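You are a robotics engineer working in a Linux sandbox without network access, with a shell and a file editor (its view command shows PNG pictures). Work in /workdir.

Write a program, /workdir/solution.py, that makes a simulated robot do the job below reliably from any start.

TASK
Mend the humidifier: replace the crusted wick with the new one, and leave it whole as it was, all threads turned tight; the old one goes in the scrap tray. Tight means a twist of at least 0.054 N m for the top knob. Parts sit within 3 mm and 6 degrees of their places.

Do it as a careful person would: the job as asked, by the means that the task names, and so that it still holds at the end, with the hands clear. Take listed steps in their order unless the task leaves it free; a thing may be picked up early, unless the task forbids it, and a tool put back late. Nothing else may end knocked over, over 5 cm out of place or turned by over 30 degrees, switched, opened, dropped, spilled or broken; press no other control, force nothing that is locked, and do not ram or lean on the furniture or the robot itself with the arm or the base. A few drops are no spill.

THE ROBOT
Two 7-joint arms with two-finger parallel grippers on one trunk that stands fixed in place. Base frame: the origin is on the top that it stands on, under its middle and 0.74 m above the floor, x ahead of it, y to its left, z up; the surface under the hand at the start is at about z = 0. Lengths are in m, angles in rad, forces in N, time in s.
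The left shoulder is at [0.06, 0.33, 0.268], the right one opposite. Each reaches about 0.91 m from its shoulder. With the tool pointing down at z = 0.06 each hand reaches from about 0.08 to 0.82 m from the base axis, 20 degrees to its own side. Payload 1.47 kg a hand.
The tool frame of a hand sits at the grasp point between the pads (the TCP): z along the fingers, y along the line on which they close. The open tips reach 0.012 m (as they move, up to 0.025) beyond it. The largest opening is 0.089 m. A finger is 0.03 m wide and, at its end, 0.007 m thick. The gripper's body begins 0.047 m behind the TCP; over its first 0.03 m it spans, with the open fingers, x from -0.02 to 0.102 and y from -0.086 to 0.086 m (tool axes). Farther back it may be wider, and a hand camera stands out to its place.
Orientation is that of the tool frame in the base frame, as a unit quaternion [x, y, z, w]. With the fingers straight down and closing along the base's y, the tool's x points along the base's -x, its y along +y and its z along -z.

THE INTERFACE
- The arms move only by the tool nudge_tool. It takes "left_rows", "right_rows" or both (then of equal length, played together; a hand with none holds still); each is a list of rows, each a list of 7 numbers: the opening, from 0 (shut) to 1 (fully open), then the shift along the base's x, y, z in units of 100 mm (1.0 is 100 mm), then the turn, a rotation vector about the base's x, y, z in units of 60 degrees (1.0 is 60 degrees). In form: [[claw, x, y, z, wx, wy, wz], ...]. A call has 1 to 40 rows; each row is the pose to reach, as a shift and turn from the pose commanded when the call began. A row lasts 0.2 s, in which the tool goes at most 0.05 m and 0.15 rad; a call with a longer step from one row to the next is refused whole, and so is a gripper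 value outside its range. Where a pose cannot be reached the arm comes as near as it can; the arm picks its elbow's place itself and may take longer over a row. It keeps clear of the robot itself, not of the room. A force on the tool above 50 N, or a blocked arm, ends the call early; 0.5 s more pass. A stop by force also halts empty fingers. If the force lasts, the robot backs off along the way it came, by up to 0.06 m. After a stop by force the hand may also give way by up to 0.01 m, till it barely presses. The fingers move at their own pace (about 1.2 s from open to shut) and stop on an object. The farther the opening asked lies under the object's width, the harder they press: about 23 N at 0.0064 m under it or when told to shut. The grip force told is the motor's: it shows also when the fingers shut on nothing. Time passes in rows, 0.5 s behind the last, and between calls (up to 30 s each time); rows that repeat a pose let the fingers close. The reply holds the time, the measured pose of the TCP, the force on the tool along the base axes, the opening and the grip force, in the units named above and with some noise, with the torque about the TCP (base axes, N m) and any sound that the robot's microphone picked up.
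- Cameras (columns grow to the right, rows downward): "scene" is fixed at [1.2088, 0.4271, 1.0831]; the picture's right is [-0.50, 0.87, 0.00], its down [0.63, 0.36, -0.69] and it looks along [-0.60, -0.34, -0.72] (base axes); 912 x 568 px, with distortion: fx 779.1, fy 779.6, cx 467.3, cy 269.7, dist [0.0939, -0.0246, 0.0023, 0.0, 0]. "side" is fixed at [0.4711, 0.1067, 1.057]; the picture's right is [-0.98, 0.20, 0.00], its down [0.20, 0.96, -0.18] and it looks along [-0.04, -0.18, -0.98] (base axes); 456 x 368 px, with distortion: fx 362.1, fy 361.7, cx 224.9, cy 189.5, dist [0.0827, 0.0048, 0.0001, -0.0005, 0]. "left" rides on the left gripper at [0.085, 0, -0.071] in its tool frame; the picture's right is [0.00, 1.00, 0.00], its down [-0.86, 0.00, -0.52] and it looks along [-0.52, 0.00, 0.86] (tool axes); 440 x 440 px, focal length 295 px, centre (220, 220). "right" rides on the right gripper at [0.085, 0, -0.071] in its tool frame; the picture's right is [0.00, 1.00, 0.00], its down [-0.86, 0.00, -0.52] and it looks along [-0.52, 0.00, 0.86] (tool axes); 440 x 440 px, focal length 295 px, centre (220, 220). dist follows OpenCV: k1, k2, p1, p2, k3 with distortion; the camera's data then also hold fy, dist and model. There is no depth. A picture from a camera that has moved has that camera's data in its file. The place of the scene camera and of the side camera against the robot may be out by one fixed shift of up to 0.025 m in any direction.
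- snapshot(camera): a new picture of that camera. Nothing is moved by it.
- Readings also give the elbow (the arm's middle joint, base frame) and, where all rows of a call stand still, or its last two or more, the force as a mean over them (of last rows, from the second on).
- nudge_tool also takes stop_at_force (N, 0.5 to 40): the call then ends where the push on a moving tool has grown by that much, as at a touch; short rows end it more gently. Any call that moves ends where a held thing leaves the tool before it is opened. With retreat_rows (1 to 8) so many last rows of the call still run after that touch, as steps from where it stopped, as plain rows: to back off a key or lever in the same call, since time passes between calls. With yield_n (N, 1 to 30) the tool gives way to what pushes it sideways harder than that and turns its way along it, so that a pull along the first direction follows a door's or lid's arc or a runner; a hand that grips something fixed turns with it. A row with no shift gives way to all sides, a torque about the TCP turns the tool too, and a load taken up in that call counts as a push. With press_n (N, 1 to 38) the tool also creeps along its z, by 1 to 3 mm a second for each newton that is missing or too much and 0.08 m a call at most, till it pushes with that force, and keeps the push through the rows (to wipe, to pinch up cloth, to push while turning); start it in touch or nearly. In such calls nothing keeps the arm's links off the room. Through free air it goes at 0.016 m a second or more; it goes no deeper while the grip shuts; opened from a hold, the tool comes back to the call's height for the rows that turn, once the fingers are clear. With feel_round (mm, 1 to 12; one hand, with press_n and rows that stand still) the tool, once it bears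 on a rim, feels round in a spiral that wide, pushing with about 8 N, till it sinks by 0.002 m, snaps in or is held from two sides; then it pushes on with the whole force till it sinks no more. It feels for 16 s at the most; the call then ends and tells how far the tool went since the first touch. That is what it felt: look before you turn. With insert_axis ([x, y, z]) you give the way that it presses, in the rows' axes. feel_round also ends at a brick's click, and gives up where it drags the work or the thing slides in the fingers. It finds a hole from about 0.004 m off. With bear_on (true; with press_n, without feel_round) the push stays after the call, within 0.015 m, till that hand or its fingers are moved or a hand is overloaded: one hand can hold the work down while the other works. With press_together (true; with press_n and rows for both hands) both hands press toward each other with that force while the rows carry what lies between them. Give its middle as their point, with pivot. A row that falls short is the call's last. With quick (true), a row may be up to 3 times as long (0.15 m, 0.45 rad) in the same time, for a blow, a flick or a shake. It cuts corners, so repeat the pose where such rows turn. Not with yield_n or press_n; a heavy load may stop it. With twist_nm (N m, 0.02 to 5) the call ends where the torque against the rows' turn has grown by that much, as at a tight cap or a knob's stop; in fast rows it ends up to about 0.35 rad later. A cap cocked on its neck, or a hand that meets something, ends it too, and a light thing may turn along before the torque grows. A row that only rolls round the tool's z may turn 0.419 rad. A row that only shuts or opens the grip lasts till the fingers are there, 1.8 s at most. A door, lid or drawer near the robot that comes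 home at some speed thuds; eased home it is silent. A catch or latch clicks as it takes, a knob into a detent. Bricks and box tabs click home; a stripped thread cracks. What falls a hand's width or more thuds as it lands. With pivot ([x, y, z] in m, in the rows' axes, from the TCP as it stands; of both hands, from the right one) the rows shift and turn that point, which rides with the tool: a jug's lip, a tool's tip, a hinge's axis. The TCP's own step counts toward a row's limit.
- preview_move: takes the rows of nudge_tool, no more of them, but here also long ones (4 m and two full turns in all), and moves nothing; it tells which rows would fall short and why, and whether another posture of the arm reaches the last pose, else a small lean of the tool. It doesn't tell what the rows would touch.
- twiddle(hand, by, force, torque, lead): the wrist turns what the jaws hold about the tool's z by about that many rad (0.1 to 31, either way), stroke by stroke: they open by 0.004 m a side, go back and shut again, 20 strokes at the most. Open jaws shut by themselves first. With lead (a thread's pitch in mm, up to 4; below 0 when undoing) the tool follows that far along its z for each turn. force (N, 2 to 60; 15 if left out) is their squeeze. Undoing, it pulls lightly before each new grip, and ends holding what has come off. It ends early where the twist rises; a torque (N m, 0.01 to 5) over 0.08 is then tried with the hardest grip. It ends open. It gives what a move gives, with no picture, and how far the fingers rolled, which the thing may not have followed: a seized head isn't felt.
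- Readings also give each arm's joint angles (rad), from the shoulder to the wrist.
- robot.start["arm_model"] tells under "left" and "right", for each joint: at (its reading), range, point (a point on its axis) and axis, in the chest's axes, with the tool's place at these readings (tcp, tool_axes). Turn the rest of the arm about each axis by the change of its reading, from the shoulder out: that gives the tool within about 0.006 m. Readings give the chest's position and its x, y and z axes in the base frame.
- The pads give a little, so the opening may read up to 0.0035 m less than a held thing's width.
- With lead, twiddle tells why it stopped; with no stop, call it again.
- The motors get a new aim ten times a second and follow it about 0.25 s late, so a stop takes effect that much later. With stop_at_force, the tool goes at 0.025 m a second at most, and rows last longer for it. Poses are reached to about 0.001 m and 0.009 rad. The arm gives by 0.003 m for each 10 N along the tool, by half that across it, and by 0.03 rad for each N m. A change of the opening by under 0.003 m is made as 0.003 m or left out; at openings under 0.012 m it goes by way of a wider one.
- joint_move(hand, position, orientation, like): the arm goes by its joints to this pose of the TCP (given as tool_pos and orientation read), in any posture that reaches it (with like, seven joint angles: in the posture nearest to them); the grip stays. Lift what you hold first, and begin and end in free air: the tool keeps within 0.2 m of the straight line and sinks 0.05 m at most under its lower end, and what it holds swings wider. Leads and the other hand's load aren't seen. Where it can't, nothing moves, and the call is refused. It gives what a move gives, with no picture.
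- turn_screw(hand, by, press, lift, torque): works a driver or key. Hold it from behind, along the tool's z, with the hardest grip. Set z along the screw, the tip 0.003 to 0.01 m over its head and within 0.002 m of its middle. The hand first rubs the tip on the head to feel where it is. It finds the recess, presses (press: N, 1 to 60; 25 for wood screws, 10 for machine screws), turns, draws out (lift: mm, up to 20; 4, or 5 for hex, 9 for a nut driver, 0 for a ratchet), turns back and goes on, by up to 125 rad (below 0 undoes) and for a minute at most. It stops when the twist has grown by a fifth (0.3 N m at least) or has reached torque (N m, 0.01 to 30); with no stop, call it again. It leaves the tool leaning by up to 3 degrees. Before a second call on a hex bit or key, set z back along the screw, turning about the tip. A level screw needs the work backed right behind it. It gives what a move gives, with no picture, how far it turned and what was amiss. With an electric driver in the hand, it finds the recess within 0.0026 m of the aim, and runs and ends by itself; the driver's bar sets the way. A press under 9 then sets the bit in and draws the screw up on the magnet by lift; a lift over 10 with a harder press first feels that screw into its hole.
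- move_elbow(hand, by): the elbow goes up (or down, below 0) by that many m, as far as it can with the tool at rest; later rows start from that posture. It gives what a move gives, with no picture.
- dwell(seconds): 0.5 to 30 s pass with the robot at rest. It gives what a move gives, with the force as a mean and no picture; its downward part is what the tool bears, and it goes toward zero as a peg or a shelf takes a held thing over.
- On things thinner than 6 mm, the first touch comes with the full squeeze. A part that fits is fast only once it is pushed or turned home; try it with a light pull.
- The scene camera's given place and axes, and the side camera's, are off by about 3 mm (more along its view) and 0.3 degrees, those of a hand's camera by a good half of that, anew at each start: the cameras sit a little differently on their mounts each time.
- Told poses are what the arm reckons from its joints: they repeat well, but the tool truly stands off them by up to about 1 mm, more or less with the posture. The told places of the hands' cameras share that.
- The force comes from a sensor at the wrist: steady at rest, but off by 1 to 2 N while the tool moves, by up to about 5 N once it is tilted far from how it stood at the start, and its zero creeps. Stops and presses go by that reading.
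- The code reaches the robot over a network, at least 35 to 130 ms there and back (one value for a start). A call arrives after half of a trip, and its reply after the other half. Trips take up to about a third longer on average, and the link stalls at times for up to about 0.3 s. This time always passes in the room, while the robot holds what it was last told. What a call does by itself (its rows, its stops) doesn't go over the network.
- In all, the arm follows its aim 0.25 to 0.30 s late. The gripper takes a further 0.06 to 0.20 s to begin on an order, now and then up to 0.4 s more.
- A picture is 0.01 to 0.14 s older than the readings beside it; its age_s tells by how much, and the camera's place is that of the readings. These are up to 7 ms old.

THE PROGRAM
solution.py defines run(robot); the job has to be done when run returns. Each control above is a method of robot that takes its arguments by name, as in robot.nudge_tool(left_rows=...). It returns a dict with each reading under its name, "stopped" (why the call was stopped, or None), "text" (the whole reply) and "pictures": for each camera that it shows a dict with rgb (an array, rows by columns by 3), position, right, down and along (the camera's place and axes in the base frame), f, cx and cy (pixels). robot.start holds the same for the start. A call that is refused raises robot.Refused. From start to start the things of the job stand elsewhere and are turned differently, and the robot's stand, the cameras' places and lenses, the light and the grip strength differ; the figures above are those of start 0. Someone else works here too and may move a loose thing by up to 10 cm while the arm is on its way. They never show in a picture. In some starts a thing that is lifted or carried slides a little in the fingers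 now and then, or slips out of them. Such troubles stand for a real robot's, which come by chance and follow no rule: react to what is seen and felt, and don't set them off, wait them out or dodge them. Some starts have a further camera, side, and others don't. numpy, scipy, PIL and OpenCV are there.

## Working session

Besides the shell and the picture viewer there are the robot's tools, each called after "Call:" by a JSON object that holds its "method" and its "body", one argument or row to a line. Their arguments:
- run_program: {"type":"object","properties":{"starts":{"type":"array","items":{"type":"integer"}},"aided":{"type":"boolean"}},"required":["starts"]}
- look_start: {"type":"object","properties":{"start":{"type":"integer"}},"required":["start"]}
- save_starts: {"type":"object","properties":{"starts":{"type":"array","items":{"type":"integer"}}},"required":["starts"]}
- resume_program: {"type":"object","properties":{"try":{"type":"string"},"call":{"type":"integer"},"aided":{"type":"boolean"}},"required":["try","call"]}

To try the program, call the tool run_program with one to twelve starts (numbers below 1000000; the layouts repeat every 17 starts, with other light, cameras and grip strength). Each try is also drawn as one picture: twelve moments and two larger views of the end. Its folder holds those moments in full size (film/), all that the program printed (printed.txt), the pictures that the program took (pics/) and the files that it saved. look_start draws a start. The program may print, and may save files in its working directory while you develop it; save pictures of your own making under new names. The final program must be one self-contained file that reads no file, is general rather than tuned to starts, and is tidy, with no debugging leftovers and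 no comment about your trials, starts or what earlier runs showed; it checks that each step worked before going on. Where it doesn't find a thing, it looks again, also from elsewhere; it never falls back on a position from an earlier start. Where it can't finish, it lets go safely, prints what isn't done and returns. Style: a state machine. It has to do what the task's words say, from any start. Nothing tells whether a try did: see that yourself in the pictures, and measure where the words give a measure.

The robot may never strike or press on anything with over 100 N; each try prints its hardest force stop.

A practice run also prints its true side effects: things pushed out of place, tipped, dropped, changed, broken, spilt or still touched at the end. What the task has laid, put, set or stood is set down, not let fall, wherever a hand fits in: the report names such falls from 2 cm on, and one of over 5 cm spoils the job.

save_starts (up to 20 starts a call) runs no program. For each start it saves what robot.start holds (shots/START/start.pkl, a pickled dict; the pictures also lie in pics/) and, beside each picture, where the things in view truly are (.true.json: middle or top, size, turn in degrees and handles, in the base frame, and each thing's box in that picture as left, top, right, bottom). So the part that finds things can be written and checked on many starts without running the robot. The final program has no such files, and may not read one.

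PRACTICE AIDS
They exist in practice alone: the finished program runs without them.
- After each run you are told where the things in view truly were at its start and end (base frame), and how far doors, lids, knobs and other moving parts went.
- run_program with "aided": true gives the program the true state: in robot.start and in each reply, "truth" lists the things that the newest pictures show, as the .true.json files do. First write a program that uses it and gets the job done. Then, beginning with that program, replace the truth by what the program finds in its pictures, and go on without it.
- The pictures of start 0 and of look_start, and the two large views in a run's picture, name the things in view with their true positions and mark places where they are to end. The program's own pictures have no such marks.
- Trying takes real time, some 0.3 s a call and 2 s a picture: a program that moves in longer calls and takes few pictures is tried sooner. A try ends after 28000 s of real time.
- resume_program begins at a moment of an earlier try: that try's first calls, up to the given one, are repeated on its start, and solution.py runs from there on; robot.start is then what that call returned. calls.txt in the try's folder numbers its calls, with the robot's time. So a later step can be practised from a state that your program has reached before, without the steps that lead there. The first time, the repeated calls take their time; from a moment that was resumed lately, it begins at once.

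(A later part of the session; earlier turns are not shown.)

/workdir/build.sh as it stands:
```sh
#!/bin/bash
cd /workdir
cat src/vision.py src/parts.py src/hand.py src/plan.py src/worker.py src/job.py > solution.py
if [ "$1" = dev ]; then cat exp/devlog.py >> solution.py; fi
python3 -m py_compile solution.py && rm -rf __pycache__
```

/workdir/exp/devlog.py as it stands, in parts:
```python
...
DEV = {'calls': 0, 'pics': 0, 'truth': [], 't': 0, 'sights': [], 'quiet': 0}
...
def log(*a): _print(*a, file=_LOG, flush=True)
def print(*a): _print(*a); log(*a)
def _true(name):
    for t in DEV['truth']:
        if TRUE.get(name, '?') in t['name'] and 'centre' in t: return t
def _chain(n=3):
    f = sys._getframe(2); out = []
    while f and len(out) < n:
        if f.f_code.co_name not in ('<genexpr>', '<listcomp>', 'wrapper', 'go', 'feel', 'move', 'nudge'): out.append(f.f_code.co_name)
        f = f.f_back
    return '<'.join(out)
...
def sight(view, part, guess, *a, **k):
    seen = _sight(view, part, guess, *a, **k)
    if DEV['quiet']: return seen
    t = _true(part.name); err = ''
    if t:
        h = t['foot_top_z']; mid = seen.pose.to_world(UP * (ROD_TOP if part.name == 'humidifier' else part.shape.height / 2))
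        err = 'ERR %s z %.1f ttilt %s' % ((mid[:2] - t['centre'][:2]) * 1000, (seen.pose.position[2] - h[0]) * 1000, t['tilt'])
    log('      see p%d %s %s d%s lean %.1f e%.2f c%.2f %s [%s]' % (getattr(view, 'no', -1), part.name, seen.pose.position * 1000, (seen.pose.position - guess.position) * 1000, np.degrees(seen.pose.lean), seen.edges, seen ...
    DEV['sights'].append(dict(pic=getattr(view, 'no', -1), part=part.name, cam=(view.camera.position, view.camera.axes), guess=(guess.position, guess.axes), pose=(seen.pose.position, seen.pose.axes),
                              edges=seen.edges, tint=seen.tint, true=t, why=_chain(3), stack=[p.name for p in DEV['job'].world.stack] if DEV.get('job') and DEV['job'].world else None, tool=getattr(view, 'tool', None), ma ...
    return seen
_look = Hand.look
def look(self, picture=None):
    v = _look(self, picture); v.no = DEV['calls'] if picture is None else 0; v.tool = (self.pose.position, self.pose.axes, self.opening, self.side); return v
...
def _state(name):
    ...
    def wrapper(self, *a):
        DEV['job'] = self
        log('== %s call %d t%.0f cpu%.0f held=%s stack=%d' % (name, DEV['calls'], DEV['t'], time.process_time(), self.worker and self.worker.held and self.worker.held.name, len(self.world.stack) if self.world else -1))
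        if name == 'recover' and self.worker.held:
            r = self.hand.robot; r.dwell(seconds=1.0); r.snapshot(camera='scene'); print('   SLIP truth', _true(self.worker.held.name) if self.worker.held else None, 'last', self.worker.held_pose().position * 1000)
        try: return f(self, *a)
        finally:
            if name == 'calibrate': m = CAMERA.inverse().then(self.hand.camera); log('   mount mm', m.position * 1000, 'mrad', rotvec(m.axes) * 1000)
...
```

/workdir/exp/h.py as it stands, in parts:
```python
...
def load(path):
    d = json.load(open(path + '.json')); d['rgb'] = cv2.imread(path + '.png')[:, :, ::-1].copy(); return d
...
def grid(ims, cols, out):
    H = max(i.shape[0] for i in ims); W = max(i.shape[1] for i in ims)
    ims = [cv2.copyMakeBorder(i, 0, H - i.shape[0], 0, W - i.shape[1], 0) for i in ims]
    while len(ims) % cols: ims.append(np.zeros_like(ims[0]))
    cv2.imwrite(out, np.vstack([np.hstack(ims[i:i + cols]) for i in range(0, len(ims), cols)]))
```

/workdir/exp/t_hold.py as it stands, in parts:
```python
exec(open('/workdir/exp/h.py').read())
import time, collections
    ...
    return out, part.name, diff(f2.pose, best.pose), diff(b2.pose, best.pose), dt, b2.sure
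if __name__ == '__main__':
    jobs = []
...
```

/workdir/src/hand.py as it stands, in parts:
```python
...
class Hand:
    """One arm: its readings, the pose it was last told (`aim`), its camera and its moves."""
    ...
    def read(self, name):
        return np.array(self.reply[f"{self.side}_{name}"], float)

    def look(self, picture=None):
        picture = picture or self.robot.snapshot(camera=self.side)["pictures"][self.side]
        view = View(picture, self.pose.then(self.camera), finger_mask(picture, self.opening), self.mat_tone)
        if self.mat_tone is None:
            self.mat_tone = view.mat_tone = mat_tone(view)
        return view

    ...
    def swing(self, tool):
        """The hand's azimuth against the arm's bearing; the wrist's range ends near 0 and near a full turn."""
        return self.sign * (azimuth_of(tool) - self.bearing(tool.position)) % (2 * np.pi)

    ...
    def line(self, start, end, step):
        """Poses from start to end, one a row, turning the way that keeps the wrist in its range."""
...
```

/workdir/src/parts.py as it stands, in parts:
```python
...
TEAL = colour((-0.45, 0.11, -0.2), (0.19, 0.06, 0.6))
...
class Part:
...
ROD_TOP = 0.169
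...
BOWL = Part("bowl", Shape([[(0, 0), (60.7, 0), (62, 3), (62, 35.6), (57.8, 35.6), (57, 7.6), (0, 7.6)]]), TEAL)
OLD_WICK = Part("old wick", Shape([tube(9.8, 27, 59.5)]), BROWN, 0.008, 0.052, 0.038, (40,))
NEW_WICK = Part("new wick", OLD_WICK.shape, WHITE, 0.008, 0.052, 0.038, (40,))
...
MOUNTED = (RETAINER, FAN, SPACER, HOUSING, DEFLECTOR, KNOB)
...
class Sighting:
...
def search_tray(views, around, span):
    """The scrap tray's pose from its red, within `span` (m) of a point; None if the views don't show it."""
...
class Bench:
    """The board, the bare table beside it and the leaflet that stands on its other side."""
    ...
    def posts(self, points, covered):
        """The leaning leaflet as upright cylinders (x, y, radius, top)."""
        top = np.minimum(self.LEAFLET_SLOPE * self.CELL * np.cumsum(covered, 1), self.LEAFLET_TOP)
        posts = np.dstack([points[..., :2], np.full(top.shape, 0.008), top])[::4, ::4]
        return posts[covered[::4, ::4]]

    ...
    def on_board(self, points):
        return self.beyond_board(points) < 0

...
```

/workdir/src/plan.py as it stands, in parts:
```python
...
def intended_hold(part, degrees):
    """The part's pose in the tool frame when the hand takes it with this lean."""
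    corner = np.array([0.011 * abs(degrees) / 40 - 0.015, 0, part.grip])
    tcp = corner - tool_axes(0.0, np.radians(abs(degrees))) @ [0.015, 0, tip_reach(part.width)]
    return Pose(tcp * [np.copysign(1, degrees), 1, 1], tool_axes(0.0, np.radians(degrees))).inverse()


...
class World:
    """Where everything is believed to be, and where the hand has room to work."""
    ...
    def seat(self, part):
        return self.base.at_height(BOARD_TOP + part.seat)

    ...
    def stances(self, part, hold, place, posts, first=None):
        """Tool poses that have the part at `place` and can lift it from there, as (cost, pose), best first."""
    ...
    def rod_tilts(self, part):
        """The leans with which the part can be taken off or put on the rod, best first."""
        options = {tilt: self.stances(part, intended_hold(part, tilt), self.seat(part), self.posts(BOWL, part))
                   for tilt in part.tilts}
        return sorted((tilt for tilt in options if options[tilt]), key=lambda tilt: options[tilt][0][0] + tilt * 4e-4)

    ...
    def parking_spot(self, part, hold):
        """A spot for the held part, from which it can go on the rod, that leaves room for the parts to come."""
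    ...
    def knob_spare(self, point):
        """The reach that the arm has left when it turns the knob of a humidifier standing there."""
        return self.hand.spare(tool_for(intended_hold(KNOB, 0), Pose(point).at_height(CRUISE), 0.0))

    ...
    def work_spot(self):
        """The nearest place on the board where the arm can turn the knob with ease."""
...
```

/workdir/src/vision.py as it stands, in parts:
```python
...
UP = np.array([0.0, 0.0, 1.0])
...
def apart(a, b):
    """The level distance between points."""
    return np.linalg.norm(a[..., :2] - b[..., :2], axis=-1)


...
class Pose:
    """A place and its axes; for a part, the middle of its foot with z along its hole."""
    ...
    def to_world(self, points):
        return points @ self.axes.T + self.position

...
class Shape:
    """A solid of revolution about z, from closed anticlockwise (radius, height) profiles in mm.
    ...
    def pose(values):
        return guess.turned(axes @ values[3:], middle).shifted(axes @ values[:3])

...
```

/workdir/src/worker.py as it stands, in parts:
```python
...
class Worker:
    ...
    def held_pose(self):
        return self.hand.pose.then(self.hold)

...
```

```bash
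cd /workdir; python3 - <<'E'
import re
p='exp/devlog.py'; s=open(p).read()
s=s.replace("""        if name == 'recover' and self.worker.held:
            r = self.hand.robot; r.dwell(seconds=1.0); r.snapshot(camera='scene'); print('   SLIP truth', _true(self.worker.held.name) if self.worker.held else None, 'last', self.worker.held_pose().position * 1000)
""","""        if name == 'recover' and DEV['truth']:
            r = self.hand.robot; r.dwell(seconds=1.0); r.snapshot(camera='scene'); t = _true(self.world.astray.name) or {}
            print('   ASTRAY truth', self.world.astray.name, {k: t.get(k) for k in ('centre', 'tilt', 'foot_top_z')}, 'last', self.world.lying[self.world.astray].position * 1000)
""")
s=s.replace("""_look = Hand.look
""","""def _quiet(name, part_at):
    f = globals()[name]
    def wrapper(*a, **k):
        DEV['quiet'] += 1
        try: out = f(*a, **k)
        finally: DEV['quiet'] -= 1
        part = a[part_at]; pose = getattr(out, 'pose', out)
        if not DEV['quiet']:
            if pose is None: log('      %s %s: None' % (name, part.name))
            else: _note(a[0], part, a[2] if isinstance(a[2], Pose) else pose, out if hasattr(out, 'pose') else Sighting(pose, 1, 1), name)
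        return out
    globals()[name] = wrapper
for _n in ('sight_held', 'search', 'search_fallen'): _quiet(_n, 1)
_look = Hand.look
""")
old=s[s.index("    if DEV['quiet']: return seen\n"):s.index("def _quiet")]
new='''    if not DEV['quiet']: _note(view, part, guess, seen, 'see')
    return seen
def _note(view, part, guess, seen, what):
    if isinstance(view, list): view = view[0]
    t = _true(part.name); err = ''
    if t:
        h = t['foot_top_z']; mid = seen.pose.to_world(UP * (ROD_TOP if part.name == 'humidifier' else part.shape.height / 2))
        err = 'ERR %s z %.1f ttilt %s' % ((mid[:2] - t['centre'][:2]) * 1000, (seen.pose.position[2] - h[0]) * 1000, t['tilt'])
    log('      %s p%d %s %s d%s lean %.1f e%.2f c%.2f %s [%s]' % (what, getattr(view, 'no', -1), part.name, seen.pose.position * 1000, (seen.pose.position - guess.position) * 1000, np.degrees(seen.pose.lean), seen.edges, seen.tint, err, _chain(3)))
    DEV['sights'].append(dict(pic=getattr(view, 'no', -1), part=part.name, cam=(view.camera.position, view.camera.axes), guess=(guess.position, guess.axes), pose=(seen.pose.position, seen.pose.axes),
                              edges=seen.edges, tint=seen.tint, true=t, why=_chain(3), stack=[p.name for p in DEV['job'].world.stack] if DEV.get('job') and DEV['job'].world else None, tool=getattr(view, 'tool', None), mat=view.mat_tone))
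'''
s=s.replace(old,new)
s=s.replace("'wrapper', 'go', 'feel', 'move', 'nudge')","'wrapper', 'go', 'feel', 'move', 'nudge', 'sight', '<lambda>')")
s=s.replace("def _chain(n=3):\n    f = sys._getframe(2)","def _chain(n=3):\n    f = sys._getframe(2)")
open(p,'w').write(s)
E
./build.sh dev; awk 'length>120' src/*.py; cat exp/t_plan.py; cat exp/h.py
```

```text
KNOB = Part("knob", Shape([[(0, 0), (13.8, 0), (13.8, 12.4), (11, 16.5), (0, 16.5)]]), TEAL, 0.158, 0.0277, 0.0035, (0,))
from dev import *
import time
exec(''.join(open(f'src/{n}.py').read() for n in ('vision','parts','hand','plan')))
def truths(s):
    T={}
    for f in glob.glob(f'shots/{s}/pics/*.true.json'):
        d=json.load(open(f))
        for t in (d if isinstance(d,list) else d['things']): T[t['name']]=t
    return T
ims=[]
for s in range(17):
    T=truths(s); rb=type('R',(),{'start':pickle.load(open(f'shots/{s}/start.pkl','rb'))})
    hands={1:Hand(rb,'left'),-1:Hand(rb,'right')}; views=[h.look(rb.start['pictures'][h.side]) for h in hands.values()]
    b=Bench(views); h=hands[b.free_side]; t0=time.process_time()
    w=World(h,b,Pose([*T['humidifier water bowl']['centre'][:2],.009]),search_tray(views,b.board.position,.42),Pose([*T['new wick']['centre'][:2],.009]))
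    out='%d spare %.3f'%(s,w.knob_spare(w.base.position)); S=400
    im=np.full((400,400,3),60,np.uint8); im[:]=cv2.resize(np.dstack([(b.to_edge>0)*90+30]*3).astype(np.uint8),(400,400)); im[cv2.resize(b.on_board(b.cells).astype(np.uint8),(400,400))>0]=(70,110,70)
    P=lambda p:(int((p[1]+.5)*S),int(p[0]*S))
    if w.knob_spare(w.base.position)<0.012:
        g=w.work_spot(); cv2.line(im,P(w.base.position),P(g),(0,255,255),2); out+=' shift %.3f'%apart(g,w.base.position); w.base=Pose(g)
    def show(tool,col):
        cv2.line(im,P(tool.position),P(tool.to_world(np.array([.09,0,-.08]))),col,2); return '%d'%np.degrees(h.swing(tool))
    for part in MOUNTED[::-1]:
        tl=w.rod_tilts(part)
        if not tl: out+=' NO '+part.name; w.stack=w.stack[:-1]; continue
        hold=intended_hold(part,tl[0]); st=w.stances(part,hold,w.seat(part),w.posts(BOWL)); w.stack=w.stack[:-1]
        spot=w.parking_spot(part,[hold]); s2=w.stances(part,hold,spot,w.posts(part)); w.lying[part]=Pose(spot)
        out+=' | %s t%d %d>%s d%.2f'%(part.name[:3],tl[0],np.degrees(h.swing(st[0][1])),show(s2[0][1],(255,0,255)),apart(spot,w.base.position))
    hold=intended_hold(OLD_WICK,40)
    for n,pl,po in (('rod',w.seat(OLD_WICK),w.posts(BOWL)),('tray',w.tray.position,w.posts('tray')),('new',w.lying[NEW_WICK].position,w.posts(NEW_WICK))):
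        st=w.stances(OLD_WICK,hold,pl,po); out+=' | %s %s'%(n,show(st[0][1],(0,255,0))+' c%.3f'%st[0][0] if st else 'NONE')
    for x,y,r,t in w.posts(): cv2.circle(im,P((x,y)),int(r*S),(255,255-int(t*900),0),1)
    print(out,'t%.1f'%(time.process_time()-t0)); im=im[::-1,::-1].copy(); cv2.putText(im,str(s),(5,20),0,.7,(0,255,255),2); ims.append(im[60:,20:380])
grid(ims,5,'tmp/a.png')
"""offline harness: loads the current source and rebuilds views from runs"""
import re, sys, json, glob, pickle, os
import cv2, numpy as np
np.set_printoptions(precision=1, suppress=True, linewidth=170)
exec(''.join(open(f'/workdir/src/{n}.py').read() for n in open('/workdir/src/order').read().split()))
PARTS = {p.name: p for p in (OLD_WICK, NEW_WICK, *MOUNTED)}
def load(path):
    d = json.load(open(path + '.json')); d['rgb'] = cv2.imread(path + '.png')[:, :, ::-1].copy(); return d
def sights(run): return pickle.load(open(f'/workdir/runs/{run}/sights.pkl', 'rb'))
@lru_cache(None)
def pic_table(run):
    files = sorted(f[:-5] for f in glob.glob(f'/workdir/runs/{run}/pics/*.json') if re.search(r'\d_(left|right).json', f) and '/000_' not in f)
    files.sort(key=lambda f: int(f.split('/')[-1].split('_')[0]))
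    pos = [np.array(json.load(open(f + '.json'))['position']) for f in files]
    table, k = {}, 0
    for no, cam in sorted({s['pic']: tuple(s['cam'][0]) for s in sights(run) if s['pic'] > 0}.items()):
        for j in range(k, min(k + 4, len(files))):
            if np.linalg.norm(pos[j] - cam) < 0.006: table[no], k = files[j], j + 1; break
    return table
def pic_file(run, s): return pic_table(run)[s['pic']]
def view_of(run, s):
    pos, axes, opening, side = s['tool']
    pic = load(pic_file(run, s))
    v = View(pic, Pose(*s['cam']), finger_mask(pic, opening), s['mat']); v.rgb = pic['rgb']
    return v, Pose(pos, axes)
def overlay(view, items, size=440, box=None):
    pts = [view.project(pose.to_world(shape.outline_in(view, pose)[0])) for shape, pose in items]
    allp = np.vstack(pts)
    if box is None:
        lo = np.maximum(allp.min(0) - 25, 0).astype(int); hi = (allp.max(0) + 25).astype(int); box = (lo[0], lo[1], hi[0], hi[1])
    im = view.rgb[box[1]:box[3], box[0]:box[2], ::-1]; sc = size / max(im.shape[:2])
    im = cv2.resize((255 * (im / 255.) ** 0.75).astype(np.uint8), None, fx=sc, fy=sc, interpolation=cv2.INTER_CUBIC)
    for p, c in zip(pts, [(0, 0, 255), (0, 255, 0), (255, 0, 0), (0, 255, 255)] * 3):
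        for q in p:
            x, y = (q - box[:2] + 0.5) * sc - 0.5
            cv2.circle(im, (int(round(x * 4)), int(round(y * 4))), 4, c, -1, shift=2)
    return im
def grid(ims, cols, out):
    H = max(i.shape[0] for i in ims); W = max(i.shape[1] for i in ims)
    ims = [cv2.copyMakeBorder(i, 0, H - i.shape[0], 0, W - i.shape[1], 0) for i in ims]
    while len(ims) % cols: ims.append(np.zeros_like(ims[0]))
    cv2.imwrite(out, np.vstack([np.hstack(ims[i:i + cols]) for i in range(0, len(ims), cols)]))
```

```bash
cd /workdir; python3 - <<'E'
p='src/parts.py'; s=open(p).read()
s=s.replace('''KNOB = Part("knob", Shape([[(0, 0), (13.8, 0), (13.8, 12.4), (11, 16.5), (0, 16.5)]]), TEAL, 0.158, 0.0277, 0.0035, (0,))''','''KNOB = Part("knob", Shape([[(0, 0), (13.8, 0), (13.8, 12.4), (11, 16.5), (0, 16.5)]]),
            TEAL, 0.158, 0.0277, 0.0035, (0,))''')
open(p,'w').write(s)
E
cat > exp/t_plan.py <<'E'
exec(open('/workdir/exp/h.py').read())
import time
def truths(s):
    T={}
    for f in glob.glob(f'shots/{s}/pics/*.true.json'):
        d=json.load(open(f))
        for t in (d if isinstance(d,list) else d['things']): T[t['name']]=t
    return T
def world_of(s):
    T=truths(s); rb=type('R',(),{'start':pickle.load(open(f'shots/{s}/start.pkl','rb'))})
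    hands={1:Hand(rb,'left'),-1:Hand(rb,'right')}; views=[h.look(rb.start['pictures'][h.side]) for h in hands.values()]
    b=Bench(views); h=hands[b.free_side]
    return World(h,b,Pose([*T['humidifier water bowl']['centre'][:2],.009]),search_tray(views,b.board.position,.42),Pose([*T['new wick']['centre'][:2],.009]))
if __name__=='__main__':
  ims=[]
  for s in range(17):
    w=world_of(s); b=w.bench; h=w.hand; t0=time.process_time()
    out='%d spare %.3f'%(s,w.knob_spare(w.base.position)); S=400
    im=np.full((400,400,3),60,np.uint8); im[:]=cv2.resize(np.dstack([(b.to_edge>0)*90+30]*3).astype(np.uint8),(400,400)); im[cv2.resize(b.on_board(b.cells).astype(np.uint8),(400,400))>0]=(70,110,70)
    P=lambda p:(int((p[1]+.5)*S),int(p[0]*S))
    if w.knob_spare(w.base.position)<0.012:
        g=w.work_spot(); cv2.line(im,P(w.base.position),P(g),(0,255,255),2); out+=' shift %.3f'%apart(g,w.base.position); w.base=Pose(g)
    def show(tool,col):
        cv2.line(im,P(tool.position),P(tool.to_world(np.array([.09,0,-.08]))),col,2); return '%d'%np.degrees(h.swing(tool))
    for part in MOUNTED[::-1]:
        tl=w.rod_tilts(part)
        if not tl: out+=' NO '+part.name; w.stack=w.stack[:-1]; continue
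        hold=intended_hold(part,tl[0]); st=w.stances(part,hold,w.seat(part),w.posts(BOWL)); w.stack=w.stack[:-1]
        spot=w.parking_spot(part,hold); s2=w.stances(part,hold,spot,w.posts(part)); w.lying[part]=spot
        out+=' | %s t%d %d>%s d%.2f'%(part.name[:3],tl[0],np.degrees(h.swing(st[0][1])),show(s2[0][1],(255,0,255)),apart(spot.position,w.base.position))
    hold=intended_hold(OLD_WICK,40)
    for n,pl,po in (('rod',w.seat(OLD_WICK),w.posts(BOWL)),('tray',Pose(w.tray.position),w.posts('tray')),('new',w.lying[NEW_WICK],w.posts(NEW_WICK))):
        st=w.stances(OLD_WICK,hold,pl,po); out+=' | %s %s'%(n,show(st[0][1],(0,255,0))+' c%.3f'%st[0][0] if st else 'NONE')
    for x,y,r,t in w.posts(): cv2.circle(im,P((x,y)),int(r*S),(255,255-int(t*900),0),1)
    print(out,'t%.1f'%(time.process_time()-t0)); im=im[::-1,::-1].copy(); cv2.putText(im,str(s),(5,20),0,.7,(0,255,255),2); ims.append(im[60:,20:380])
  grid(ims,5,'tmp/a.png')
E
cat src/order; python3 exp/t_plan.py
```

```text
vision parts hand plan worker job
0 spare 0.140 | kno t0 45>45 d0.17 | def t0 45>45 d0.23 | hou t0 45>45 d0.15 | spa t0 45>35 d0.12 | fan t40 45>58 d0.16 | ret t40 45>45 d0.14 | rod 45 c0.000 | tray 45 c0.000 | new 45 c0.000 t1.1
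1 spare 0.009 shift 0.022 | kno t0 45>45 d0.17 | def t0 45>45 d0.30 | hou t12 45>45 d0.30 | spa t0 45>35 d0.12 | fan t40 45>45 d0.20 | ret t40 45>45 d0.14 | rod 45 c0.000 | tray 45 c0.000 | new 45 c0.002 t1.6
2 spare 0.216 | kno t0 45>45 d0.15 | def t0 45>72 d0.15 | hou t0 45>44 d0.27 | spa t0 45>45 d0.13 | fan t40 45>46 d0.19 | ret t40 45>58 d0.12 | rod 45 c0.000 | tray 72 c0.006 | new 45 c0.000 t1.0
3 spare 0.089 | kno t0 45>45 d0.18 | def t0 45>45 d0.24 | hou t0 45>45 d0.22 | spa t0 45>58 d0.22 | fan t40 45>45 d0.13 | ret t40 45>45 d0.14 | rod 45 c0.000 | tray 45 c0.000 | new 45 c0.000 t1.7
4 spare -0.013 shift 0.050 | kno t0 45>45 d0.19 | def t0 45>45 d0.32 | hou t12 45>45 d0.15 | spa t0 45>45 d0.12 | fan t40 45>35 d0.27 | ret t40 45>45 d0.13 | rod 45 c0.000 | tray 45 c0.000 | new 45 c0.000 t1.7
5 spare -0.050 shift 0.092 | kno t0 45>45 d0.15 | def t0 45>45 d0.26 | hou t12 45>45 d0.34 | spa t0 45>35 d0.11 | fan t40 45>45 d0.14 | ret t40 45>45 d0.14 | rod 35 c0.004 | tray 45 c0.000 | new 45 c0.000 t3.0
6 spare 0.165 | kno t0 45>45 d0.14 | def t0 45>44 d0.25 | hou t0 45>45 d0.21 | spa t0 45>58 d0.12 | fan t40 45>45 d0.12 | ret t40 45>45 d0.14 | rod 45 c0.000 | tray 88 c0.008 | new 35 c0.007 t0.8
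7 spare 0.113 | kno t0 45>58 d0.14 | def t0 45>45 d0.28 | hou t0 45>45 d0.15 | spa t0 45>58 d0.13 | fan t40 45>45 d0.22 | ret t40 45>58 d0.14 | rod 45 c0.000 | tray 45 c0.000 | new 45 c0.000 t1.2
8 spare 0.030 | kno t0 45>45 d0.18 | def t0 45>45 d0.34 | hou t12 45>45 d0.32 | spa t0 45>45 d0.16 | fan t40 45>45 d0.13 | ret t40 45>45 d0.14 | rod 45 c0.000 | tray 45 c0.000 | new 45 c0.000 t1.4
9 spare 0.089 | kno t0 45>45 d0.15 | def t0 45>45 d0.23 | hou t0 45>45 d0.33 | spa t0 45>45 d0.11 | fan t40 45>58 d0.13 | ret t40 45>45 d0.14 | rod 45 c0.000 | tray 35 c0.004 | new 72 c0.018 t0.6
10 spare 0.208 | kno t0 45>58 d0.15 | def t0 45>45 d0.16 | hou t0 45>45 d0.25 | spa t0 45>45 d0.11 | fan t40 45>45 d0.12 | ret t40 45>46 d0.16 | rod 45 c0.000 | tray 72 c0.006 | new 45 c0.000 t0.8
11 spare -0.025 shift 0.058 | kno t0 45>45 d0.13 | def t0 45>45 d0.26 | hou t12 45>45 d0.38 | spa t0 45>35 d0.12 | fan t40 45>35 d0.22 | ret t40 45>45 d0.14 | rod 45 c0.000 | tray 45 c0.000 | new 45 c0.000 t1.7
12 spare 0.010 shift 0.030 | kno t0 45>45 d0.22 | def t0 45>45 d0.31 | hou t12 45>45 d0.32 | spa t0 45>35 d0.13 | fan t40 45>35 d0.26 | ret t40 45>58 d0.12 | rod 45 c0.000 | tray 45 c0.000 | new 45 c0.000 t2.5
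13 spare 0.107 | kno t0 45>45 d0.18 | def t0 45>45 d0.20 | hou t0 45>45 d0.33 | spa t0 45>45 d0.17 | fan t40 45>45 d0.20 | ret t40 45>45 d0.14 | rod 72 c0.006 | tray 45 c0.001 | new 45 c0.000 t2.5
14 spare 0.109 | kno t0 45>35 d0.18 | def t0 45>58 d0.18 | hou t0 45>45 d0.30 | spa t0 45>45 d0.12 | fan t40 45>45 d0.24 | ret t40 45>45 d0.14 | rod 58 c0.002 | tray 45 c0.000 | new 45 c0.004 t2.0
15 spare -0.011 shift 0.045 | kno t0 45>58 d0.16 | def t0 45>45 d0.22 | hou t12 45>45 d0.32 | spa t0 45>45 d0.26 | fan t40 45>35 d0.29 | ret t40 45>45 d0.15 | rod 35 c0.007 | tray 45 c0.000 | new 45 c0.000 t3.6
16 spare 0.093 | kno t0 45>35 d0.19 | def t0 45>45 d0.27 | hou t0 45>45 d0.24 | spa t0 45>58 d0.11 | fan t40 45>45 d0.17 | ret t40 45>58 d0.14 | rod 45 c0.000 | tray 45 c0.000 | new 45 c0.001 t2.0
```

```bash
cd /workdir; ./build.sh dev
```

```text
(no output)
```

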